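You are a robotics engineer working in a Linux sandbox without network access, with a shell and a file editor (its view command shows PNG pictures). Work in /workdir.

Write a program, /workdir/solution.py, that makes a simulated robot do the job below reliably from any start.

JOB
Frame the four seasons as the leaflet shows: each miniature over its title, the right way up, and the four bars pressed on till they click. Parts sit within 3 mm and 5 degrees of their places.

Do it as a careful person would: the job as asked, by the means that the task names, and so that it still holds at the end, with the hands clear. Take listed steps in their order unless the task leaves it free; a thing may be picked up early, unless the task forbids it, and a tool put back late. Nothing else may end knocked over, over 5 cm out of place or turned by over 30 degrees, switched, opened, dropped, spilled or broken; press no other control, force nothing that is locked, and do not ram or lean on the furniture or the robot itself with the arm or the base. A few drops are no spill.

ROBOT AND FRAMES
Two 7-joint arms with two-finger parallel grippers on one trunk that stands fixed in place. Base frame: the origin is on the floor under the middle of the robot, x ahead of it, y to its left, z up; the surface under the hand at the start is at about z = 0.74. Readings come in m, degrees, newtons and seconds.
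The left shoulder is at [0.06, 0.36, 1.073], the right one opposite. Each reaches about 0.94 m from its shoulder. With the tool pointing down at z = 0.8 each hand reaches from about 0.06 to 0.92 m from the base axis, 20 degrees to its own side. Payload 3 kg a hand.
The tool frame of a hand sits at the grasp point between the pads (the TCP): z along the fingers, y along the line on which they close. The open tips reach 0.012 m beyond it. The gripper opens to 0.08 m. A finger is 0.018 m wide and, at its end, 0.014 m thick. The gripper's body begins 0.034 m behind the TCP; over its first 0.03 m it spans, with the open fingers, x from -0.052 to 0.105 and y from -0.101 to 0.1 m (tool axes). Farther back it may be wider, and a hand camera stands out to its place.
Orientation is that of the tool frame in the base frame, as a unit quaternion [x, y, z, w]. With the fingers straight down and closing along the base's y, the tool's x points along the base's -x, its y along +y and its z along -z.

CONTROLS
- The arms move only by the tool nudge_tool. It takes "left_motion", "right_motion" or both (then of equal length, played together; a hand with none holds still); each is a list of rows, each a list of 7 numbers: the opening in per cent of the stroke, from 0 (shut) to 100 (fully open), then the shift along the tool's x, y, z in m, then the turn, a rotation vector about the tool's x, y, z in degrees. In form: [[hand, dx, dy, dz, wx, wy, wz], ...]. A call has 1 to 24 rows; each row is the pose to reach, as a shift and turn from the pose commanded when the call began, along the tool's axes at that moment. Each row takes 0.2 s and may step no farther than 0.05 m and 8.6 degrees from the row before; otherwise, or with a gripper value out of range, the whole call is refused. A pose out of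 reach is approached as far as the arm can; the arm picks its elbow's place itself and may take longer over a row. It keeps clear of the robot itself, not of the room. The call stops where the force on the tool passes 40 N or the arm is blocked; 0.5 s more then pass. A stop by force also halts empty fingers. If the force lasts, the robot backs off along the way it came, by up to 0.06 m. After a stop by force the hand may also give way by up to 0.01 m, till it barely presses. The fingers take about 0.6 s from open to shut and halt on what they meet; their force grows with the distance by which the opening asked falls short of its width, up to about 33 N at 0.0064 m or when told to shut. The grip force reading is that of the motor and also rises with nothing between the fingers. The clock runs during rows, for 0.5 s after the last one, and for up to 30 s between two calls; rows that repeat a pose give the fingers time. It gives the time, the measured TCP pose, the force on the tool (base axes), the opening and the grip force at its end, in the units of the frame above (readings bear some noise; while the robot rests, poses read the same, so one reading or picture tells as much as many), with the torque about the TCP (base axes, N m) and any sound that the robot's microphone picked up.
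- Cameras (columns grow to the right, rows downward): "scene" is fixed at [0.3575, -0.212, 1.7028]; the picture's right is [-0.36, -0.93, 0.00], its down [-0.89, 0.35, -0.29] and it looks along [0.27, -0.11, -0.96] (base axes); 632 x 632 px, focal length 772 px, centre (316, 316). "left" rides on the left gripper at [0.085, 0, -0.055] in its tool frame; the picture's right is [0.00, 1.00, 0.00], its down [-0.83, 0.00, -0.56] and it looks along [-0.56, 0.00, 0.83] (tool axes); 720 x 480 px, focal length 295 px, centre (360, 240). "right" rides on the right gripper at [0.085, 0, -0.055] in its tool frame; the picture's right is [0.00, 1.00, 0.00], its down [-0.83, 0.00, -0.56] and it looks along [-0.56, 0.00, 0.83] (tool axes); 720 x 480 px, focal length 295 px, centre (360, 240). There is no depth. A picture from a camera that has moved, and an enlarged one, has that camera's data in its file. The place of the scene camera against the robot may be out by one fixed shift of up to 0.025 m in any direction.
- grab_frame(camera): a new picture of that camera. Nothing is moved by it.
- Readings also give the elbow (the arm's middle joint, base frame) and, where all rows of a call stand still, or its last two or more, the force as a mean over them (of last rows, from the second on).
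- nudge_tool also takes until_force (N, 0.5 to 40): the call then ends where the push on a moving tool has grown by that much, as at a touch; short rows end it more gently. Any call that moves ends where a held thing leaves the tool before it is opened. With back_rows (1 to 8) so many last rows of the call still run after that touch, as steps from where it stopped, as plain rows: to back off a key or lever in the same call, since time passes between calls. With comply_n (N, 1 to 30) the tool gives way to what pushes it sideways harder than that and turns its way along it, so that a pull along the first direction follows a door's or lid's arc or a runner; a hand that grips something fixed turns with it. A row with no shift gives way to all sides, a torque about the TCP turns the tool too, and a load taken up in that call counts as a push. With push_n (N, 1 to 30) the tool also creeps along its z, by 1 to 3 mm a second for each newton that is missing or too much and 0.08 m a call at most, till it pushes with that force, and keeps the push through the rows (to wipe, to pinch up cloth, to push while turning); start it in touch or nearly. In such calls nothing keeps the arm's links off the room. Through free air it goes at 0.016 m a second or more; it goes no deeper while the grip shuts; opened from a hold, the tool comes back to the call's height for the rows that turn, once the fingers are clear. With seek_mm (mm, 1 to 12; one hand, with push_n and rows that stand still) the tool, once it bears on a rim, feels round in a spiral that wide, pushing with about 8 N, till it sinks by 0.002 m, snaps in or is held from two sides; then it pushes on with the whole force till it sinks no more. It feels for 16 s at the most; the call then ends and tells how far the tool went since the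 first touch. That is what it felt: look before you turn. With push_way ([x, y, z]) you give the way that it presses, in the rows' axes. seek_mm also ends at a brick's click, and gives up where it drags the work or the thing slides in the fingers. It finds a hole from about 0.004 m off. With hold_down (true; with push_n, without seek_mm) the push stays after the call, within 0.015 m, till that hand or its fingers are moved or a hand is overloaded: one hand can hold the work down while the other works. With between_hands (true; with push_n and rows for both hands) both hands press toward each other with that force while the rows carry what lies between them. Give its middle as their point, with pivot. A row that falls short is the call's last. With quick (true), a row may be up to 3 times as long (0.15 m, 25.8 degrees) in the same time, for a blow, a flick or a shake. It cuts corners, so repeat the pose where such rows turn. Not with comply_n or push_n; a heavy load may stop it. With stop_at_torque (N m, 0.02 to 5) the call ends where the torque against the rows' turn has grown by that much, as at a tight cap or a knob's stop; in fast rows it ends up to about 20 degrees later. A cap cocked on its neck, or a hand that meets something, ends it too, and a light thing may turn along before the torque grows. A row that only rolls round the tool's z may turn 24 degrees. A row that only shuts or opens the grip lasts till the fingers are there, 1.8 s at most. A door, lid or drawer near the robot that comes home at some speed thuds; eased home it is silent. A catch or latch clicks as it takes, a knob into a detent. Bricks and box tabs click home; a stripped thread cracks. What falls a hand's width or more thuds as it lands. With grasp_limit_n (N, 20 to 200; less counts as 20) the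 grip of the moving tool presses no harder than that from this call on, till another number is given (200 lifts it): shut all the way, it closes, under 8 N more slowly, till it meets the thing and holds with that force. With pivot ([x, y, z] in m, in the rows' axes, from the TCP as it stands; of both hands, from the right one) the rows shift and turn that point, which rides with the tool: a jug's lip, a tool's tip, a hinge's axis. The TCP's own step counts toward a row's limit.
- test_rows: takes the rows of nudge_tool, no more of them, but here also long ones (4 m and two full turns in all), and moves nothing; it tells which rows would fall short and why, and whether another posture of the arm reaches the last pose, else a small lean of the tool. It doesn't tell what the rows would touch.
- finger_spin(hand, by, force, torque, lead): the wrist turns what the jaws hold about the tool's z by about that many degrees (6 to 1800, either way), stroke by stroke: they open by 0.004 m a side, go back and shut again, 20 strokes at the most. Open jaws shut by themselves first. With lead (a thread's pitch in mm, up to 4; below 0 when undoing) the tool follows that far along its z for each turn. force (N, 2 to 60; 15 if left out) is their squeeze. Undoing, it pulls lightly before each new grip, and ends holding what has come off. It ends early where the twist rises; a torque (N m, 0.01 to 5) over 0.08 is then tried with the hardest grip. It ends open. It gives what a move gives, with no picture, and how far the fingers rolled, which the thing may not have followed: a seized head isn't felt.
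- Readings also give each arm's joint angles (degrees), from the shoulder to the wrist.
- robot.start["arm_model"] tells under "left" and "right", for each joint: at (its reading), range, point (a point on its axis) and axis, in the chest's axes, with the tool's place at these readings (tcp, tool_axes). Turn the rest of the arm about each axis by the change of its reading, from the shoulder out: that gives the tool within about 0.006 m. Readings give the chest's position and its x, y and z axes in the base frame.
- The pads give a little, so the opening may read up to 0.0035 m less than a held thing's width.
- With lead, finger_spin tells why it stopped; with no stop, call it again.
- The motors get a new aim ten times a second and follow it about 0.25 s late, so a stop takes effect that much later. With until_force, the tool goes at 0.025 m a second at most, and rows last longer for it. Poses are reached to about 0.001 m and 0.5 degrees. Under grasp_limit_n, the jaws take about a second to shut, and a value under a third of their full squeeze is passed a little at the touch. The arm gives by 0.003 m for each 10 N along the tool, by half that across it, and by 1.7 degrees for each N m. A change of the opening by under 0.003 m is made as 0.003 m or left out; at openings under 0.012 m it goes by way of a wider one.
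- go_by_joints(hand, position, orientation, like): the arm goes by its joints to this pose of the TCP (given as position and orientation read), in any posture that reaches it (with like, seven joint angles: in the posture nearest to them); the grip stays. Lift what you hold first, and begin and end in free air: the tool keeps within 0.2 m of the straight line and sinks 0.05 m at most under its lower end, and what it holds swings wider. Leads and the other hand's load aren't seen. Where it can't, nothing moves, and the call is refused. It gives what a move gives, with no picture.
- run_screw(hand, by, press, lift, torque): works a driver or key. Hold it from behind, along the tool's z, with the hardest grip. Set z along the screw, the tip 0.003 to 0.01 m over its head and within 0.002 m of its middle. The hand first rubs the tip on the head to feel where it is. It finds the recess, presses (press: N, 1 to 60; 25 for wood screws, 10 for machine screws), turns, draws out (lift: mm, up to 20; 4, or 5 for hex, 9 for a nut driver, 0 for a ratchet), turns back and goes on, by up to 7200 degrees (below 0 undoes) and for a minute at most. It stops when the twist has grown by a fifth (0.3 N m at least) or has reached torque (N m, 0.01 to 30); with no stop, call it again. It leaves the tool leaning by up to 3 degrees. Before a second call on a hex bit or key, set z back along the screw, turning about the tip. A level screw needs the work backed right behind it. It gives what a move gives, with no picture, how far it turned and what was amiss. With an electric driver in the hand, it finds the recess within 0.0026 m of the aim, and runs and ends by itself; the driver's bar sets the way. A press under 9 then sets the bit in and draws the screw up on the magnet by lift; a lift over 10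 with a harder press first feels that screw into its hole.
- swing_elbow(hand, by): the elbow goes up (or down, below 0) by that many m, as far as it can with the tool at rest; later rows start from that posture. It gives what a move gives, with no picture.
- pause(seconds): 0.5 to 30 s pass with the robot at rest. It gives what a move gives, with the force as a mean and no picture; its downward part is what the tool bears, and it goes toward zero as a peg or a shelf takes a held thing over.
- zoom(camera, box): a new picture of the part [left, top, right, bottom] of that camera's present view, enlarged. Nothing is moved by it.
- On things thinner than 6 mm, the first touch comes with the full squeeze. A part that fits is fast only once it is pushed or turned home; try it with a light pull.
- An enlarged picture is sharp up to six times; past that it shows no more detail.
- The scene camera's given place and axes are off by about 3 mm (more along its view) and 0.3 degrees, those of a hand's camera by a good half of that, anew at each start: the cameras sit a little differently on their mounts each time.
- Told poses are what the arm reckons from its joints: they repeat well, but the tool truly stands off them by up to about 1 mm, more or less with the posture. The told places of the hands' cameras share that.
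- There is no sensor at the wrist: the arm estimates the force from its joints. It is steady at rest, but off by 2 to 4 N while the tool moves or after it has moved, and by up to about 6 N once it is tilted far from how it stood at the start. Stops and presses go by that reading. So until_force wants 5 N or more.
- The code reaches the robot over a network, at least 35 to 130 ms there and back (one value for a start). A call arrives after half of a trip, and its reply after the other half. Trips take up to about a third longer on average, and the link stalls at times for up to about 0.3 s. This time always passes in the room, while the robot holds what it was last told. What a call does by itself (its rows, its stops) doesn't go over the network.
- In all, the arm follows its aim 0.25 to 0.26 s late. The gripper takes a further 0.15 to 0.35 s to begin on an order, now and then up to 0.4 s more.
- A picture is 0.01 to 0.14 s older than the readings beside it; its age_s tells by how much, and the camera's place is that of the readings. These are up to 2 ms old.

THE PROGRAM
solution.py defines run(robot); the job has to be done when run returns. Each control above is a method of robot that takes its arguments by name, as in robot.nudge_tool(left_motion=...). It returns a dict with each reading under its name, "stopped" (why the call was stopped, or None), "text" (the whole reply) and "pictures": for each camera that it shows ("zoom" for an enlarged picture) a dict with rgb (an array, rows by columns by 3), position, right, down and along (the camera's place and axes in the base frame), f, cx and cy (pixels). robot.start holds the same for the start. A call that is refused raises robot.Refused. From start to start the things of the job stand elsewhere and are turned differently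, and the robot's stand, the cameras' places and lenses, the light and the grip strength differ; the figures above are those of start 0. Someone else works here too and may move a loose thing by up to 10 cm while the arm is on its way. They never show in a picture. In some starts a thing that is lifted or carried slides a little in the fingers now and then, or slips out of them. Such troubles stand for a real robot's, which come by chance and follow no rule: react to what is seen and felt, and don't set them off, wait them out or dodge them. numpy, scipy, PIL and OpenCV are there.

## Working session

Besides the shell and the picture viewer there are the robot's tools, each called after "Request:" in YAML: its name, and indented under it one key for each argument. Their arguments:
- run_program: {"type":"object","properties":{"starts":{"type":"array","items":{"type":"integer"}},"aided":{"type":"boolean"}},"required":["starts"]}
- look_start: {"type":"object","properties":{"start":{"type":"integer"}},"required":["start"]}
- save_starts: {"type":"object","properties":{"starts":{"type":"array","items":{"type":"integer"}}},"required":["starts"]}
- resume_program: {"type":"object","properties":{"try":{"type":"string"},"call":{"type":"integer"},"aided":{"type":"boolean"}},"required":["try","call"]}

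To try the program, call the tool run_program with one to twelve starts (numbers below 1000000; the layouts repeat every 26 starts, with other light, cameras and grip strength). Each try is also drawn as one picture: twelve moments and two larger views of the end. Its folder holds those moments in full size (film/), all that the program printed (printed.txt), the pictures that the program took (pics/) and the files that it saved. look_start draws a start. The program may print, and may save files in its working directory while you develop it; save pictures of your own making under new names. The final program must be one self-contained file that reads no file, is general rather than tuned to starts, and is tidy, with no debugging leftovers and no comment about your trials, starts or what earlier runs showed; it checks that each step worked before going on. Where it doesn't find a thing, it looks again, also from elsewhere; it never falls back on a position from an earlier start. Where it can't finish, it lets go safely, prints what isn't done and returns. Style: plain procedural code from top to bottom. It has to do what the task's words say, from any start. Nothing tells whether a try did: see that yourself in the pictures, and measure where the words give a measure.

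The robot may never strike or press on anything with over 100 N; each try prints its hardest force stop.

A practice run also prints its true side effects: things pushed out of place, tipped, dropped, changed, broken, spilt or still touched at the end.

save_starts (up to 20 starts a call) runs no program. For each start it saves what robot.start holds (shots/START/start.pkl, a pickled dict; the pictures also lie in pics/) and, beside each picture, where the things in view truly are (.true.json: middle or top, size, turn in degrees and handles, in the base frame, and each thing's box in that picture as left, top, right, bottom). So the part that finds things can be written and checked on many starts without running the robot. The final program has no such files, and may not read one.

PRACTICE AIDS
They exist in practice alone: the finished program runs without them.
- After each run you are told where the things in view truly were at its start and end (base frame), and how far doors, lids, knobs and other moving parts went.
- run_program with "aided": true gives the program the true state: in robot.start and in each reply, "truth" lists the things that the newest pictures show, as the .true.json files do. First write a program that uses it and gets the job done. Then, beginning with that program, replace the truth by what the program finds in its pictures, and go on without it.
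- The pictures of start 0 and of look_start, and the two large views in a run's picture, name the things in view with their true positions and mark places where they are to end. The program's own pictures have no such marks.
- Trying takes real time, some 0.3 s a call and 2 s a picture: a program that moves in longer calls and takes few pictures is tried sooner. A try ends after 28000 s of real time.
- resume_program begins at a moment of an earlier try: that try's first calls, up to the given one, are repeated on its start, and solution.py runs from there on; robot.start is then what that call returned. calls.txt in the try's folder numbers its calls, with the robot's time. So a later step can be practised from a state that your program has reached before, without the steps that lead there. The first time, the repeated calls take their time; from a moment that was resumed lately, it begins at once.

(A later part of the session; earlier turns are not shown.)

```bash
cd /workdir; ls; ls runs; cat dev/build.sh; wc -l dev/src/*; cat dev/src/p1.py dev/src/p2.py
```

```text
__pycache__
dev
pics
runs
shots
solution.py
start0
003_start0
004_start0
005_start3
006_start0
007_start28
007_start33
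007_start34
007_start35
007_start39
007_start40
007_start48
007_start49
008_start10
009_start10
010_start8
011_start10
012_start10
012_start12
#!/bin/sh
cd /workdir/dev/src
if [ "$1" = final ]; then cat p1.py p2.py p3.py p4.py > ../../solution.py; else cat p1.py p2.py p3.py p4.py dbg.py > ../../solution.py; fi
python -m py_compile ../../solution.py && wc -l ../../solution.py
   69 dev/src/dbg.py
  168 dev/src/p1.py
  349 dev/src/p2.py
  309 dev/src/p3.py
  347 dev/src/p4.py
 1242 total
"""Frames the four seasons with the right hand and its camera.

The parts are found in an overview picture and measured close up by fitting their edges.
A part that the upright hand cannot take is first moved to a free spot with a leaning grip.
Poses are 4 x 4 matrices; a part's origin is the middle of its underside. Units: m, degrees, N.
"""
import contextlib
import functools
import itertools
from types import SimpleNamespace as Record

import cv2
import numpy as np
from scipy.spatial import cKDTree
from scipy.spatial.transform import Rotation

# ---------------------------------------------------------------- the kit

SEASONS = ("summer", "spring", "winter", "autumn")
SIZE = {season: np.array([0.068, 0.048, 0.016]) for season in SEASONS}
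SIZE["long bar"] = np.array([0.224, 0.018, 0.024])
SIZE["short bar"] = np.array([0.157, 0.018, 0.024])
BOARD = np.array([0.224, 0.194, 0.014])
MAT = np.array([0.1868, 0.1568, 0.019])
WINDOW = np.array([0.0693, 0.0493])
PEGS = [(i * x, j * y) for x, y in ((0.070, 0.088), (0.103, 0.048)) for i in (-1, 1) for j in (-1, 1)]
PEG_TOP = 0.024
CHAMFER = 0.002
STRIPE_WIDTH = 0.004
LEAFLET_LEAN = 35.0

# Kind and place on the board (x, y, turn), in the order of the leaflet's steps.
SEATS = (("summer", 0.043, 0.039, 0), ("spring", -0.043, 0.039, 0),
         ("winter", 0.043, -0.033, 0), ("autumn", -0.043, -0.033, 0),
         ("long bar", 0, 0.088, 0), ("long bar", 0, -0.088, 0),
         ("short bar", -0.103, 0, 90), ("short bar", 0.103, 0, 90))

# Colours of sky, ground, crown and bush; then those of the other surfaces.
PAINT = {"spring": ((132, 125, 132), (103, 120, 63), (145, 100, 110), (125, 94, 103)),
         "summer": ((100, 130, 142), (62, 90, 33), (64, 100, 55), (45, 76, 62)),
         "autumn": ((92, 95, 120), (131, 96, 43), (140, 84, 38), (85, 42, 54)),
         "winter": ((74, 92, 122), (150, 150, 150), (72, 89, 118), (70, 86, 114))}
TRUNK_RGB, TABLE_RGB, WOOD_RGB = (160, 155, 140), (58, 68, 78), (125, 98, 62)
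MAT_RGB, TITLE_RGB = (155, 148, 130), (110, 105, 92)

# ---------------------------------------------------------------- the robot

SHOULDER = np.array([0.06, -0.36, 1.073])
REACH = 0.708
YAW_RANGE = (-95, 195)
CAMERA = np.array([0.085, 0.0, -0.055])
STROKE = 0.08
TIP = 0.012
APPROACH = 0.04
DOWN = np.diag([-1.0, 1.0, -1.0, 1.0])
HAND_BOXES = (((-0.022, -0.104, -0.110), (0.022, 0.104, -0.034)),   # body
              ((-0.055, -0.020, -0.085), (0.030, 0.020, -0.043)),   # box at its back
              ((0.078, -0.016, -0.084), (0.112, 0.016, -0.048)),    # camera
              ((-0.048, -0.048, -0.290), (0.048, 0.048, -0.110)))   # wrist

# ---------------------------------------------------------------- the work place

TABLE_HEIGHT = 0.74
AREA = (0.24, 1.02, -0.70, 0.20)
CLUTTER_HEIGHT = 0.056
LEFT_REST = (0.40, 0.35, 1.08, 0, 0, 0)
OVERVIEWS = ((0.62, -0.24, 1.24, 0, 15, 0), (0.52, -0.20, 1.24, 0, 15, 0),
             (0.66, -0.30, 1.20, 0, 8, 0), (0.62, -0.12, 1.22, 20, 12, 0))
ELBOW_INWARD = (35, 17, -31, 71, 10, 109, 6)
OVERVIEW_BOX = (105, 0, 615, 340)
TURNING_SPOT = (0.50, -0.22)


class Trouble(Exception):
    """A step did not go as planned; the table has to be looked at anew."""


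# ---------------------------------------------------------------- poses and boxes

def shift(x=0.0, y=0.0, z=0.0):
    pose = np.eye(4)
    pose[:3, 3] = x, y, z
    return pose


def twist(vector):
    """The pose with the given shift (first three) and rotation vector in degrees (last three)."""
    pose = shift(*vector[:3])
    pose[:3, :3] = Rotation.from_rotvec(vector[3:], degrees=True).as_matrix()
    return pose


def untwist(pose):
    return np.r_[pose[:3, 3], Rotation.from_matrix(pose[:3, :3]).as_rotvec(degrees=True)]


def turn(x=0.0, y=0.0, z=0.0):
    return twist([0, 0, 0, x, y, z])


def lying(x, y, z, yaw):
    return twist([x, y, z, 0, 0, yaw])


def between(first, second):
    """The second pose as seen from the first."""
    return np.linalg.inv(first) @ second


def placed(pose, points):
    return np.asarray(points) @ pose[:3, :3].T + pose[:3, 3]


def local(pose, points):
    return (np.asarray(points) - pose[:3, 3]) @ pose[:3, :3]


def yaw_of(pose):
    return np.degrees(np.arctan2(pose[1, 0], pose[0, 0]))


def tilt_of(pose):
    return np.degrees(np.arccos(np.clip(pose[2, 2], -1, 1)))


def wrapped(angle, low=-180.0):
    return (angle - low) % 360 + low


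def block(pose, size):
    """The box (pose, low corner, high corner) of a thing that stands on its origin."""
    return pose, np.array(size) * (-0.5, -0.5, 0), np.array(size) * (0.5, 0.5, 1)


def corners(box):
    return placed(box[0], list(itertools.product(*zip(box[1], box[2]))))


def hand_boxes(pose, opening):
    """Pads, fingers and the rest of the hand as boxes."""
    boxes = []
    for side in (-1, 1):
        for half, near, far, back, front in ((0.009, 0, 0.014, -0.005, TIP),
                                             (0.011, 0.006, 0.021, -0.015, -0.005),
                                             (0.012, 0.010, 0.027, -0.034, -0.015)):
            low, high = sorted(side * (opening / 2 + np.array([near, far])))
            boxes.append(((-half, low, back), (half, high, front)))
    return [(pose, np.array(low), np.array(high)) for low, high in boxes + list(HAND_BOXES)]


def hidden(eye, points, boxes, margin=0.0):
    """Tells for each point whether one of the boxes lies between it and the eye."""
    blocked = np.zeros(len(points), bool)
    for pose, low, high in boxes:
        start = local(pose, eye)
        ray = local(pose, points) - start + 1e-9
        one, other = (low - margin - start) / ray, (high + margin - start) / ray
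        enter, leave = np.minimum(one, other).max(1), np.maximum(one, other).min(1)
        blocked |= (enter < leave) & (enter > 0) & (enter < 1)
    return blocked


def gap_to(box, points):
    """How far the points lie outside the box (below 0: inside)."""
    inside = local(box[0], points)
    return np.maximum(box[1] - inside, inside - box[2]).max(-1)


# ---------------------------------------------------------------- pictures

def make_view(picture, screen):
    """A picture with its camera's told pose, its colour gradients and the boxes that screen it."""
    told = shift(*picture["position"])
    axes = np.column_stack([picture[name] for name in ("right", "down", "along")])
    told[:3, :3] = Rotation.from_matrix(axes).as_matrix()
    rgb = np.asarray(picture["rgb"], np.float32)
    smooth = cv2.GaussianBlur(rgb, (0, 0), 0.7)
    slopes = [cv2.Sobel(smooth, cv2.CV_32F, dx, 1 - dx, scale=1 / 8) for dx in (1, 0)]
    return Record(rgb=rgb, slopes=slopes, told=told, f=picture["f"], screen=screen,
                  centre=np.array([picture["cx"], picture["cy"]]))


def project(view, camera, points):
    seen = local(camera, points)
    return view.centre + view.f * seen[..., :2] / np.maximum(seen[..., 2:], 1e-4)


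def in_picture(view, pixels, margin=0.0):
    size = np.array(view.rgb.shape[1::-1])
    return ((pixels > margin) & (pixels < size - margin)).all(-1)


def sample(image, pixels):
    pixels = np.clip(pixels - 0.5, -10, 10000).astype(np.float32)
    return cv2.remap(image, pixels, None, cv2.INTER_CUBIC, borderMode=cv2.BORDER_REPLICATE)


def tones(rgb):
    """Brightness, warmth and greenness as logarithms: exposure and colour cast only add to them."""
    red, green, blue = np.moveaxis(np.log(np.maximum(np.asarray(rgb, np.float32), 0) + 8), -1, 0)
    return np.stack([(red + green + blue) / 3, red - blue, 1.5 * green - 0.75 * (red + blue)], -1)


def plan_view(view, camera, area, height, cell):
    """The picture laid out on a level plane: columns along x, rows along y."""
    xs, ys = np.arange(area[0], area[1], cell), np.arange(area[2], area[3], cell)
    points = np.stack([*np.meshgrid(xs, ys), np.full((len(ys), len(xs)), height)], -1)
    pixels = project(view, camera, points)
    seen = in_picture(view, pixels)
    seen[seen] = ~hidden(camera[:3, 3], points[seen], view.screen, 0.002)
    blur = 0.4 * cell * view.f / max(camera[2, 3] - height, 0.05)
    rgb = sample(cv2.GaussianBlur(view.rgb, (0, 0), blur), pixels)
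    if seen.any():
        rgb[~seen] = np.median(rgb[seen], axis=0)
    return Record(rgb=rgb, tones=tones(rgb), seen=seen, points=points, cell=cell)


# ---------------------------------------------------------------- finding things roughly

def canvas(size, rim, cell):
    """Coordinates, four to a cell, over a rectangle and a rim round it."""
    counts = np.round((np.array(size[:2]) + 2 * rim) / cell).astype(int) * 4
    return np.meshgrid(*[(np.arange(n) - (n - 1) / 2) * cell / 4 for n in counts])


def shrunk(rgb):
    small = cv2.resize(rgb, None, fx=0.25, fy=0.25, interpolation=cv2.INTER_AREA)
    return tones(cv2.GaussianBlur(small, (0, 0), 0.6))


def miniature_pattern(season, cell, around):
    """The painting: birches left, a bush right, ground below; with a rim in the given colour."""
    x, y = canvas(SIZE[season], -0.001 if around is None else 0.005, cell)
    sky, ground, crown, bush = PAINT[season]
    rgb = np.full((*x.shape, 3), sky, np.float32)
    rgb[y < -0.011] = ground
    rgb[np.hypot((x - 0.019) / 0.011, (y + 0.005) / 0.008) < 1] = bush
    rgb[np.hypot((x + 0.0105) / 0.020, (y - 0.0065) / 0.0155) < 1] = crown
    for trunk in (-0.016, -0.0105, -0.005):
        rgb[(abs(x - trunk) < 0.0006) & (abs(y - 0.001) < 0.015)] = TRUNK_RGB
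    if around is not None:
        rgb[(abs(x) > SIZE[season][0] / 2) | (abs(y) > SIZE[season][1] / 2)] = around
    return shrunk(rgb)


def board_pattern(cell, filled):
    """The board with its mat and titles, and with the parts of the filled seats."""
    x, y = canvas(BOARD, 0.006, cell)
    rgb = np.full((*x.shape, 3), TABLE_RGB, np.float32)
    rgb[(abs(x) < BOARD[0] / 2) & (abs(y) < BOARD[1] / 2)] = WOOD_RGB
    rgb[(abs(x) < MAT[0] / 2) & (abs(y) < MAT[1] / 2)] = MAT_RGB
    for seat, (kind, left, up, yaw) in enumerate(SEATS):
        half = SIZE[kind][1::-1] / 2 if yaw else SIZE[kind][:2] / 2
        inside = (abs(x - left) < half[0]) & (abs(y - up) < half[1])
        if kind in SEASONS:
            rgb[inside] = np.mean(PAINT[kind], axis=0) if seat in filled else WOOD_RGB
            rgb[(abs(x - left) < 0.026) & (abs(y - up + 0.0325) < 0.0045)] = TITLE_RGB
        elif seat in filled:
            rgb[inside] = np.array(WOOD_RGB) * 0.55
    return shrunk(rgb)


def best_matches(plan, patterns, step, allowed):
    """For each pattern: the score, middle and turn of its best match where the middle is allowed."""
    rows, columns = plan.seen.shape
    side = int(np.hypot(rows, columns))
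    best = {name: (-1.0, plan.points[0, 0], 0.0) for name in patterns}
    for yaw in np.arange(0, 180, step):
        warp = cv2.getRotationMatrix2D(((columns - 1) / 2, (rows - 1) / 2), yaw, 1)
        warp[:, 2] += (side - columns) / 2, (side - rows) / 2
        image = cv2.warpAffine(plan.tones, warp, (side, side), borderMode=cv2.BORDER_REPLICATE)
        mask = cv2.warpAffine(allowed.astype(np.uint8), warp, (side, side), flags=cv2.INTER_NEAREST)
        for (name, pattern), flip in itertools.product(patterns.items(), (0, 180)):
            height, width = pattern.shape[:2]
            left, top, wide, high = cv2.boundingRect(mask)
            left, top = max(left - width // 2, 0), max(top - height // 2, 0)
            part = image[top:top + high + height - 1, left:left + wide + width - 1]
            if part.shape[0] < height or part.shape[1] < width:
                continue
            scores = cv2.matchTemplate(part, np.rot90(pattern, flip // 90).copy(), cv2.TM_CCOEFF_NORMED)
            scores *= mask[top + height // 2:, left + width // 2:][:len(scores), :scores.shape[1]]
            _, score, _, (column, row) = cv2.minMaxLoc(scores)
            if score > best[name][0]:
                middle = (left + column + (width - 1) / 2, top + row + (height - 1) / 2, 1)
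                offset = cv2.invertAffineTransform(warp) @ middle * plan.cell
                best[name] = score, plan.points[0, 0] + (*offset, 0), yaw + flip
    return best


def find_stripes(plan, allowed):
    """Thin, straight gold lines on a dark ground, as (middle, turn, length)."""
    light = cv2.GaussianBlur(np.log(plan.rgb[..., :2].mean(-1).clip(0) + 8), (0, 0), 0.7)
    disc = cv2.getStructuringElement(cv2.MORPH_ELLIPSE, (int(0.013 / plan.cell) | 1,) * 2)
    ridge = cv2.morphologyEx(light, cv2.MORPH_TOPHAT, disc)
    warmth = cv2.GaussianBlur(plan.tones[..., 1], (0, 0), 1) - np.median(plan.tones[..., 1])
    gold = (ridge > 0.25) & (warmth > 0.15) & allowed & plan.seen
    stripes = []
    lines = cv2.HoughLinesP(gold.astype(np.uint8), 1, np.pi / 360, int(0.06 / plan.cell),
                            minLineLength=0.10 / plan.cell, maxLineGap=0.003 / plan.cell)
    points, weights = plan.points[gold], ridge[gold]
    for line in [] if lines is None else lines[:, 0]:
        ends = plan.points[line[1], line[0]], plan.points[line[3], line[2]]
        middle, along = np.mean(ends, axis=0), (ends[1] - ends[0]) / np.linalg.norm(ends[1] - ends[0])
        for _ in range(3):
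            near = np.flatnonzero(abs(np.cross(points - middle, along)[:, 2]) < 0.0025)
            near = near[np.argsort((points[near] - middle) @ along)]
            steps = (points[near] - middle) @ along
            runs = np.r_[0, np.cumsum(np.diff(steps) > 0.0045)]
            near = near[runs == runs[abs(steps).argmin()]]
            middle = np.average(points[near], axis=0, weights=weights[near])
            along = np.linalg.svd(points[near] - middle, full_matrices=False)[2][0]
        steps = (points[near] - middle) @ along
        middle = middle + along * (steps.min() + steps.max()) / 2
        if all(np.linalg.norm(middle - other[0]) > 0.008 for other in stripes):
            stripes.append((middle, np.degrees(np.arctan2(along[1], along[0])), np.ptp(steps)))
    return stripes


def find_limits(plan, board):
    """The wall's y, the x of the leaflet's foot and of the table's front, and what is bare table."""
    warmth = cv2.GaussianBlur(plan.tones[..., 1], (0, 0), 1)
    on_board = local(board, plan.points)
    middle_strip = (abs(on_board[..., 0]) < 0.005) & (abs(on_board[..., 1]) < 0.06) & plan.seen
    table = np.quantile(warmth[plan.seen], 0.25)
    bare = (warmth < table + 0.4 * (np.median(warmth[middle_strip]) - table)) & plan.seen
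    _, labels, stats, _ = cv2.connectedComponentsWithStats(bare.astype(np.uint8))
    bare = labels == 1 + stats[1:, cv2.CC_STAT_AREA].argmax()
    x, y = plan.points[..., 0], plan.points[..., 1]
    wall = np.median(np.where(bare, y, np.inf).min(0)[bare.sum(0) > 0.2 / plan.cell])
    across = (y[:, 0] > wall + 0.18) & (y[:, 0] < wall + 0.50)
    foot = np.quantile(np.where(bare, x, -np.inf).max(1)[across], 0.7)
    front = np.median(np.where(bare, x, np.inf).min(1)[across])
    return wall, foot, front, bare


# ---------------------------------------------------------------- measuring things exactly

ALWAYS, SIDE_HIDDEN, SIDE_SHOWN = 0, -1, 1
ANY_CHANGE, LESS_BLUE, LESS_WARM, LESS_GOLD = (0, 0, 0), (0, 0, -1), (-0.7, 0, 0.7), (-0.7, -0.7, 0)

# How far a pose may be off its guess: shifts, then turns.
LYING_FLAT = (0.01, 0.01, 0.0005, 0.2, 0.2, 5)
LYING_ANYHOW = (0.01, 0.01, 0.005, 5, 5, 5)
HELD_SQUARE = (0.005, 0.001, 0.004, 0.5, 4, 0.5)


def rectangle(pose, size, when, change, inward=False, spacing=0.005):
    """Edge marks round a rectangle, one a row: point, way along, way out, when seen, colour change."""
    marks = []
    for axis, side in itertools.product((0, 1), (-1, 1)):
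        along, out = np.eye(3)[axis], np.eye(3)[1 - axis] * side
        count = max(int(size[axis] / spacing), 4 if size[axis] > 0.01 else 1)
        for step in ((np.arange(count) + 0.5) / count - 0.5) * (size[axis] - 0.003):
            point = along * step + out * size[1 - axis] / 2
            marks.append([*placed(pose, point), *pose[:3, :3] @ along,
                          *pose[:3, :3] @ (-out if inward else out), when, *change])
    return np.array(marks)


def stripe_marks(pose, kind):
    length, _, height = SIZE[kind]
    return rectangle(pose @ shift(z=height), (length - 0.002, STRIPE_WIDTH), ALWAYS, LESS_GOLD)


def part_marks(kind):
    size = SIZE[kind]
    top = shift(z=size[2])
    if kind in SEASONS:
        return np.vstack([rectangle(top, size - 0.0002, ALWAYS, ANY_CHANGE, spacing=0.003),
                          rectangle(shift(z=CHAMFER), size, SIDE_SHOWN, ANY_CHANGE)])
    ends = rectangle(top, (size[0] - 0.002, STRIPE_WIDTH), ALWAYS, LESS_GOLD)
    ends = ends[ends[:, 6] != 0]
    return np.vstack([stripe_marks(shift(), kind), rectangle(top, size - 0.0003, SIDE_HIDDEN, ANY_CHANGE),
                      np.repeat(ends, 7, axis=0)])


def moved_marks(pose, marks):
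    return np.hstack([placed(pose, marks[:, :3]), marks[:, 3:6] @ pose[:3, :3].T,
                      marks[:, 6:9] @ pose[:3, :3].T, marks[:, 9:]])


def seat_on_board(seat):
    _, x, y, yaw = SEATS[seat]
    return lying(x, y, BOARD[2], yaw)


def board_marks(filled):
    marks = [rectangle(shift(z=MAT[2]), MAT, SIDE_HIDDEN, LESS_BLUE),
             rectangle(shift(z=BOARD[2] - 0.0002), BOARD, SIDE_HIDDEN, LESS_WARM)]
    for seat, (kind, x, y, _) in enumerate(SEATS):
        if kind in SEASONS and seat not in filled:
            marks.append(rectangle(shift(x, y, MAT[2]), WINDOW, SIDE_HIDDEN, LESS_BLUE, inward=True))
        elif kind not in SEASONS and seat in filled:
            marks.append(stripe_marks(seat_on_board(seat), kind))
    return np.vstack(marks)


def find_edges(view, marks, pose, boxes, reach):
    """Searches across each visible mark for its edge; gives marks, edge pixels, normals, strengths."""
    camera = view.camera
    eye, points = camera[:3, 3], placed(pose, marks[:, :3])
    along, out = marks[:, 3:6] @ pose[:3, :3].T, marks[:, 6:9] @ pose[:3, :3].T
    facing = ((eye - points) * out).sum(1) / np.linalg.norm(eye - points, axis=1)
    due = (marks[:, 9] == ALWAYS) | np.where(marks[:, 9] == SIDE_SHOWN, facing > 0.12, facing < 0.01)
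    due &= in_picture(view, project(view, camera, points), 4)
    due &= ~hidden(eye, points, view.screen, 0.0015) & ~hidden(eye, points, boxes, 0.001)
    marks, points, along, out = marks[due], points[due], along[due], out[due]
    if not len(marks):
        return marks, np.zeros((0, 2)), np.zeros((0, 2)), np.zeros(0)
    pixels = project(view, camera, points)
    tangent = project(view, camera, points + 0.001 * along) - pixels
    normal = tangent[:, ::-1] * (1, -1) / np.linalg.norm(tangent, axis=1, keepdims=True)
    normal *= np.sign(((project(view, camera, points + 0.001 * out) - pixels) * normal).sum(1))[:, None]
    radius = np.maximum(reach * view.f / np.linalg.norm(eye - points, axis=1), 2.0)
    steps = np.linspace(-1, 1, 49)
    probes = pixels[:, None] + (radius[:, None] * steps)[..., None] * normal[:, None]
    change = np.mean([sample(view.slopes[axis], probes + k * tangent[:, None]) * normal[:, axis, None, None]
                      for k in (-1.2, -0.6, 0, 0.6, 1.2) for axis in (0, 1)], axis=0) * 2
    strength = np.where(marks[:, 10:].any(1)[:, None], (change * marks[:, None, 10:]).sum(-1),
                        np.linalg.norm(change, axis=-1))
    peaks = (strength[:, 1:-1] >= strength[:, :-2]) & (strength[:, 1:-1] > strength[:, 2:])
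    best = (np.where(peaks, strength[:, 1:-1], 0) * (1 - 0.6 * steps[1:-1] ** 2)).argmax(1)
    rows = np.arange(len(marks))
    before, at, after = (strength[rows, best + k] for k in range(3))
    offset = np.clip(0.5 * (after - before) / np.maximum(2 * at - before - after, 1e-6), -0.5, 0.5)
    found = pixels + (radius * (steps[best + 1] + offset * (steps[1] - steps[0])))[:, None] * normal
    return marks, found, normal, np.where(peaks[rows, best], at, 0)


def misses(view, camera, pose, edges):
    """By how many pixels each mark misses its edge."""
    marks, found, normal, _ = edges
    return ((project(view, camera, placed(pose, marks[:, :3])) - found) * normal).sum(1)


def adjust(errors, values, spread, trust, tolerance):
    """Robust least squares; the values are expected to be near 0, within their spread."""
    for _ in range(5):
        now = errors(values)
        slopes = np.column_stack([(errors(values + step) - now) * 25 for step in np.diag(spread / 25)])
        weighted = slopes.T * trust / (1 + (now / tolerance) ** 2) ** 2
        values = values - spread * np.linalg.solve(weighted @ slopes + np.eye(len(values)),
                                                   weighted @ now + values / spread)
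    return values


def trust_in(edges):
    return np.clip(edges[3] / 4 - 0.25, 0, 1)


def settle(view, marks, guess, spread, boxes, reach):
    """Moves the guessed pose onto the edges; gives the pose and the share of marks that agree."""
    values, spread = np.zeros(6), np.array(spread, float)
    pixel = np.linalg.norm(view.camera[:3, 3] - guess[:3, 3]) / view.f
    for radius in [reach, reach] + [r for r in (0.004, 0.002, 0.001) if r < reach] + [0.0007]:
        edges = find_edges(view, marks, guess @ twist(values), boxes, radius)
        if len(edges[0]) < 15:
            return guess, 0.0
        values = adjust(lambda v: misses(view, view.camera, guess @ twist(v), edges), values, spread,
                        trust_in(edges), max(radius / pixel, 1.2))
    pose = guess @ twist(values)
    edges = find_edges(view, marks, pose, boxes, 0.0015)
    if len(edges[0]) < 15:
        return guess, 0.0
    agree = (abs(misses(view, view.camera, pose, edges)) < max(0.0004 / pixel, 0.8)) & (edges[3] > 2)
    lengthwise = abs(edges[0][:, 3:6] @ marks[0, 3:6]) > 0.7
    return pose, np.mean([agree[group].mean() for group in (lengthwise, ~lengthwise) if group.sum() > 3])


def fit(view, marks, guess, spread, boxes, reach):
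    """The best pose from searches of growing width round the guess, with its quality."""
    results = []
    for width in (0.001, 0.002, 0.004, 0.008, 0.016):
        if width <= reach and all(quality < 0.93 for _, quality in results):
            results.append(settle(view, marks, guess, spread, boxes, width))
    return max(results, key=lambda result: result[1])


def face_picture(view, rgb, pose, rim=0.0):
    """The painting of a miniature at this pose as seen straight on, a millimetre to a cell."""
    size = SIZE[SEASONS[0]]
    x, y = (grid[1::4, 1::4] + 0.001 / 8 for grid in canvas(size, rim - 0.001, 0.001))
    points = placed(pose, np.stack([x, y, np.full_like(x, size[2])], -1))
    return tones(sample(rgb, project(view, view.camera, points)))


def softened(view, pose):
    """The picture, blurred to about a millimetre at the pose."""
    return cv2.GaussianBlur(view.rgb, (0, 0), 0.0005 * view.f / np.linalg.norm((view.camera - pose)[:3, 3]))


def detail(face):
    """The pattern of a face without its shading, scaled to unit contrast."""
    pattern = cv2.GaussianBlur(face, (0, 0), 0.7) - cv2.GaussianBlur(face, (0, 0), 5)
    return pattern / (pattern.std() + 1e-6)


def fit_face(view, face, frame, offset, spread, starts):
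    """Finds a known painting near frame @ offset; gives the moved frame and the likeness."""
    rgb, wanted, candidates = softened(view, frame @ offset), detail(face), []
    for start in starts:
        around = detail(face_picture(view, rgb, frame @ twist(start) @ offset, 0.016))
        _, score, _, place = cv2.minMaxLoc(cv2.matchTemplate(around, wanted, cv2.TM_CCOEFF_NORMED))
        slide = offset @ shift(*(np.array(place) * 0.001 - 0.016)) @ np.linalg.inv(offset)
        candidates.append((score, untwist(twist(start) @ slide)))

    def errors(values):
        return (detail(face_picture(view, rgb, frame @ twist(values) @ offset)) - wanted).ravel()

    results = []
    for _, values in sorted(candidates, key=lambda candidate: -candidate[0])[:3]:
        for _ in range(3):
            values = adjust(errors, values, np.array(spread), 0.1, 3.0)
        results.append((frame @ twist(values), 1 - np.mean(errors(values) ** 2) / 2))
    return max(results, key=lambda result: result[1])
```

```bash
cd /workdir; cat dev/src/p3.py
```

```text
# ---------------------------------------------------------------- room for the hand

def hand_pose(stance):
    """The hand's pose for a stance: x, y, z, then yaw, pitch and roll from straight down."""
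    pose = shift(*stance[:3])
    pose[:3, :3] = Rotation.from_euler("ZYX", stance[3:], degrees=True).as_matrix()
    return pose @ DOWN


def bearing(point):
    return np.degrees(np.arctan2(point[1] - SHOULDER[1], point[0] - SHOULDER[0]))


def stance_of(pose):
    yaw, pitch, roll = Rotation.from_matrix((pose @ DOWN)[:3, :3]).as_euler("ZYX", degrees=True)
    return np.r_[pose[:3, 3], wrapped(yaw, bearing(pose[:3, 3]) + np.mean(YAW_RANGE) - 180), pitch, roll]


def wrist_of(pose):
    axis = pose[:3, 2]
    flange = pose[:3, 3] - 0.207 * axis
    inward = np.cross(axis, np.cross(SHOULDER - flange, axis))
    return flange + 0.088 * inward / np.linalg.norm(inward)


def in_reach(pose):
    yaw = stance_of(pose)[3] - bearing(pose[:3, 3])
    return np.linalg.norm(wrist_of(pose) - SHOULDER) < REACH and YAW_RANGE[0] < yaw < YAW_RANGE[1]


def skin(box, face):
    """The box's corners and a grid of points on one of its level faces (1: low z, 2: high z)."""
    pose, low, high = box
    xs, ys = (np.linspace(low[k], high[k], int((high[k] - low[k]) / 0.008) + 2) for k in (0, 1))
    return np.vstack([corners(box), placed(pose, list(itertools.product(xs, ys, [box[face][2]])))])


@functools.cache
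def hand_skin(opening):
    return np.vstack([skin(box, 2) for box in hand_boxes(np.eye(4), opening)])


def seat_pose(world, seat):
    return world.board @ seat_on_board(seat)


def seated_boxes(world):
    return [block(seat_pose(world, seat), SIZE[SEATS[seat][0]]) for seat in world.filled]


def loose_boxes(world, apart_from=None):
    return [block(part.pose, SIZE[part.kind]) for part in world.loose if part is not apart_from]


def board_boxes(world):
    pegs = [block(world.board @ shift(x, y), (0.006, 0.006, PEG_TOP)) for x, y in PEGS]
    return [block(world.board, BOARD), block(world.board, MAT)] + pegs + seated_boxes(world)


def room(world, pose, points, boxes):
    """The least gap of points that ride on the hand from table, wall, leaflet and the boxes."""
    points = placed(pose, points)
    x, y, height = (points - (0, 0, world.table)).T
    lean = np.radians(LEAFLET_LEAN)
    gaps = [height.min(), y.min() - world.wall - 0.006, wrist_of(pose)[1] - world.wall - 0.11,
            ((world.foot - x) * np.cos(lean) + height * np.sin(lean)).min()]
    low = points[height < 0.065]
    return min(gaps + [gap_to(box, low).min() for box in boxes if len(low)])


def clutter_gap(world, points):
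    """The least gap of the points from things that are no part of the kit."""
    aside = world.clutter.query(points[:, :2], distance_upper_bound=0.05)[0]
    return min(np.maximum(aside, points[:, 2] - world.table - CLUTTER_HEIGHT).min(), 0.05)


# ---------------------------------------------------------------- moving

def pose_in(reply, hand):
    pose = shift(*reply[hand + "_position"])
    pose[:3, :3] = Rotation.from_quat(reply[hand + "_orientation"]).as_matrix()
    return pose


def rows_for(start, poses, opening):
    return [[100 * opening / STROKE, *untwist(between(start, pose)).tolist()] for pose in poses]


def send(world, poses, **options):
    """Moves the right hand through the poses and takes note of the readings."""
    reply = world.robot.nudge_tool(right_motion=rows_for(world.hand, poses, world.opening), **options)
    world.hand, world.width = pose_in(reply, "right"), reply["right_gripper_width"]
    return reply


def sweep(stances, step):
    """Poses along straight legs between the stances, easing in and out of each leg."""
    poses = []
    for start, end in zip(stances, stances[1:]):
        change = np.subtract(end, start)
        count = max(np.linalg.norm(change[:3]) / step, np.linalg.norm(change[3:]) / 6.8)
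        if count > 0.005:
            speeds = np.r_[0.5, np.ones(int(count)), 0.5]
            poses += [hand_pose(start + change * share) for share in np.cumsum(speeds) / speeds.sum()]
    return poses


def follow(world, stances, step):
    """Moves through the stances and comes to rest; nothing is meant to be touched on the way."""
    poses = sweep(stances, step) + [hand_pose(stances[-1])] * 3
    for first in range(0, len(poses), 24):
        stopped = send(world, poses[first:first + 24])["stopped"]
        if stopped:
            raise Trouble(f"a move was stopped: {stopped}")
    if np.linalg.norm(world.hand[:3, 3] - stances[-1][:3]) > 0.008:
        raise Trouble("the hand fell short of its place")


def move(world, goal, step=0.01):
    follow(world, [stance_of(world.hand), stance_of(goal)], step)


def touch(world, goal, force=7):
    """Goes slowly straight to the goal or until the hand meets something; tells whether it did."""
    poses = sweep([stance_of(world.hand), stance_of(goal)], 0.002)[-22:]
    return bool(send(world, poses + [goal] * 2, until_force=force)["stopped"])


def set_opening(world, opening):
    world.opening = min(opening, STROKE)
    send(world, [world.hand] * 4)


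def travel(world, goal):
    """Takes the hand, and what it holds, to the goal by the lowest route that keeps clear."""
    start, end = stance_of(world.hand), stance_of(goal)
    points, boxes = hand_skin(world.width), loose_boxes(world, world.held)
    if world.board is not None:
        boxes += board_boxes(world)
    heights = (0.10, 0.16)
    if world.held:
        points = np.vstack([points, skin(block(world.grip, SIZE[world.held.kind]), 1)])
        heights = (0.042, 0.052, 0.07, 0.10)
    drop = max(pose[2, 3] - placed(pose, points)[:, 2].min() for pose in (world.hand, goal))
    routes = []
    for height in heights:
        first, last = (np.r_[s[:2], max(s[2], world.table + height + drop), s[3:]] for s in (start, end))
        legs = [[first, last]]
        for spot in (first[:2], last[:2], (first[:2] + last[:2]) / 2, TURNING_SPOT):
            yaws = np.clip([first[3], last[3]], *(bearing(spot) + np.array(YAW_RANGE)))
            legs.append([first, *(np.r_[spot, s[2], yaw, s[4:]] for s, yaw in zip((first, last), yaws)), last])
        for leg in legs:
            poses = sweep(leg, 0.02) + [hand_pose(last)]
            gaps = np.array([min(room(world, pose, points, boxes), clutter_gap(world, placed(pose, points)))
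                             for pose in poses])
            short = max(np.linalg.norm(wrist_of(pose) - SHOULDER) for pose in poses) - REACH
            cost = 40 * np.maximum(0.011 - gaps, 0).sum() + 100 * max(short, 0)
            routes.append((cost + 3 * height + 0.001 * len(poses), leg))
            if cost == 0:
                break
        if cost == 0:
            break
    leg = min(routes, key=lambda route: route[0])[1]
    follow(world, [start, *leg, end], 0.025 if world.held else 0.04)


def tuck_elbow(world):
    """Swings the elbow away from the wall; it drifts whenever the hand turns."""
    orientation = Rotation.from_matrix(world.hand[:3, :3]).as_quat()
    reply = world.robot.go_by_joints(hand="right", position=world.hand[:3, 3].tolist(),
                                     orientation=orientation.tolist(), like=list(ELBOW_INWARD))
    world.hand = pose_in(reply, "right")
    send(world, [world.hand] * 2)


def park_left_hand(robot):
    start = pose_in(robot.start, "left")
    poses = sweep([np.r_[start[:3, 3], 0, 0, 0], np.array(LEFT_REST)], 0.04)
    robot.nudge_tool(left_motion=rows_for(start, poses, STROKE))


# ---------------------------------------------------------------- looking

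def look(world, box=None):
    """A picture from the right hand, with the corrected pose of its camera."""
    if box is None:
        picture = world.robot.grab_frame(camera="right")["pictures"]["right"]
    else:
        picture = world.robot.zoom(camera="right", box=[int(value) for value in box])["pictures"]["zoom"]
    view = make_view(picture, [])
    world.hand = view.told @ np.linalg.inv(world.lens)
    view.screen, view.camera = hand_boxes(world.hand, world.width), view.told @ world.mount
    return view


def look_at(world, box):
    """An enlarged picture of the box."""
    pixels = project(world.frame, world.hand @ world.lens @ world.mount, corners(box))
    size = np.array(world.frame.rgb.shape[1::-1])
    low = np.clip(pixels.min(0) - 25, 0, size - (180, 120))
    return look(world, [*low, *np.clip(pixels.max(0) + 25, low + (180, 120), size)])


def viewpoint(target, distance, yaw, pitch):
    """The hand's pose from which its camera has the target in the clear part of the picture."""
    pose = hand_pose([0, 0, 0, bearing(target) + yaw, pitch, 0])
    pose[:3, 3] = target - pose[:3, :3] @ (CAMERA + distance * np.array([-0.375, 0, 0.927]))
    return pose


def fit_board(world, view, guess, reach, slack=0.001):
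    boxes = seated_boxes(world) + loose_boxes(world, world.held)
    if world.held:
        boxes.append(block(world.hand @ world.grip, SIZE[world.held.kind] + (0.004, 0.002, 0)))
    boxes = [(pose, low, high - (0, 0, 0.0015)) for pose, low, high in boxes]
    return fit(view, board_marks(world.filled), guess, (0.01, 0.01, slack, 0.2, 0.2, 3), boxes, reach)


def find_board(world, view):
    plan = plan_view(view, view.camera, AREA, world.table + MAT[2], 0.003)
    score, middle, yaw = best_matches(plan, {"board": board_pattern(0.003, world.filled)}, 4, plan.seen)["board"]
    world.board = lying(*middle[:2], world.table, yaw)
    pose, quality = fit_board(world, view, world.board, 0.008)
    if score < 0.55 or quality < 0.6:
        raise Trouble("the backboard is not in sight")
    world.board = lying(*pose[:2, 3], world.table, yaw_of(pose))


def find_parts(world, view):
    """The parts of the kit that are not yet in their seats."""
    def allowed(plan):
        return plan.seen & (plan.points[..., 0] < world.foot) & (plan.points[..., 1] > world.wall)

    guesses = []
    wanted = [kind for seat, (kind, *_) in enumerate(SEATS) if seat not in world.filled]
    patterns = {kind: cv2.resize(world.faces[kind], None, fx=0.4, fy=0.4, interpolation=cv2.INTER_AREA)
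                if kind in world.faces else miniature_pattern(kind, 0.0025, TABLE_RGB)
                for kind in SEASONS if kind in wanted}
    if patterns:
        plan = plan_view(view, view.camera, AREA, world.table + SIZE[SEASONS[0]][2], 0.0025)
        matches = best_matches(plan, patterns, 8, allowed(plan))
        guesses += [(kind, middle, yaw) for kind, (score, middle, yaw) in matches.items() if score > 0.7]
    plan = plan_view(view, view.camera, AREA, world.table + SIZE["long bar"][2], 0.001)
    free = allowed(plan)
    free[free] = ~hidden(view.camera[:3, 3], plan.points[free], seated_boxes(world), 0.002)
    for middle, yaw, length in find_stripes(plan, free):
        guesses += [(kind, middle, yaw) for kind in ("long bar", "short bar") if abs(SIZE[kind][0] - length) < 0.013]
    parts = []
    for kind, middle, yaw in guesses:
        pose = lying(*middle[:2], world.table, yaw)
        if kind in world.faces:
            pose, quality = fit_face(view, world.faces[kind], pose, np.eye(4), LYING_FLAT, [np.zeros(6)])
        else:
            pose, quality = fit(view, part_marks(kind), pose, LYING_FLAT, [], 0.004 if kind in SEASONS else 0.002)
        if quality > (0.3 if kind in SEASONS else 0.6):
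            pose = lying(*pose[:2, 3], world.table, yaw_of(pose))
            parts.append(Record(kind=kind, pose=pose, eye=view.camera[:3, 3],
                                face=face_picture(view, view.rgb, pose) if kind in SEASONS else None))
    return parts


def survey(world, overview):
    """Finds the board, the loose parts, the limits of the table and what else stands on it."""
    set_opening(world, STROKE)
    travel(world, hand_pose(overview))
    tuck_elbow(world)
    view = look(world, OVERVIEW_BOX)
    world.loose = []
    find_board(world, view)
    plan = plan_view(view, view.camera, AREA, world.table, 0.002)
    world.wall, world.foot, world.front, bare = find_limits(plan, world.board)
    world.loose = find_parts(world, view)
    points = plan.points[~bare & plan.seen]
    points = points[(points[:, 0] > world.front + 0.01) & (points[:, 0] < world.foot - 0.01)
                    & (points[:, 1] > world.wall + 0.01)]
    known = hidden(view.camera[:3, 3], points, board_boxes(world) + loose_boxes(world), 0.008)
    world.clutter = cKDTree(points[~known, :2])


def calibrate(world):
    """Finds how the camera truly sits on the hand, and the table's height, from views of the board."""
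    views, edges, boxes = [], [], loose_boxes(world)
    for yaw, pitch in ((-75, 15), (0, 15), (0, -15), (80, 20), (100, -10), (175, 20)):
        pose = viewpoint(world.board[:3, 3], 0.27, yaw, pitch)
        if in_reach(pose) and room(world, pose, hand_skin(STROKE), []) > 0.01:
            travel(world, pose)
            view = look_at(world, block(world.board, BOARD))
            seen, quality = fit(view, board_marks([]), world.board, (0.01, 0.01, 0.01, 1, 1, 2),
                                boxes, 0.008)
            if quality > 0.7:
                views.append(view)
                edges.append(find_edges(view, board_marks([]), seen, boxes, 0.0007))
    if len(views) < 4:
        raise Trouble("too few good views of the backboard")

    def errors(values):
        mount, board = twist(values[:6]), world.board @ twist(values[6:])
        return np.concatenate([misses(view, view.told @ mount, board, found) for view, found in zip(views, edges)])

    values = np.zeros(12)
    spread = np.array([0.005, 0.005, 0.005, 0.3, 0.3, 0.3, 0.01, 0.01, 0.0002, 0.01, 0.01, 2])
    for tolerance in (30, 3):
        values = adjust(errors, values, spread, np.concatenate([trust_in(found) for found in edges]), tolerance)
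    if np.quantile(abs(errors(values)), 0.85) > 2.5:
        raise Trouble("the views of the backboard do not agree")
    world.mount, world.table = twist(values[:6]), world.table + values[8]
    world.calibrated = True
```

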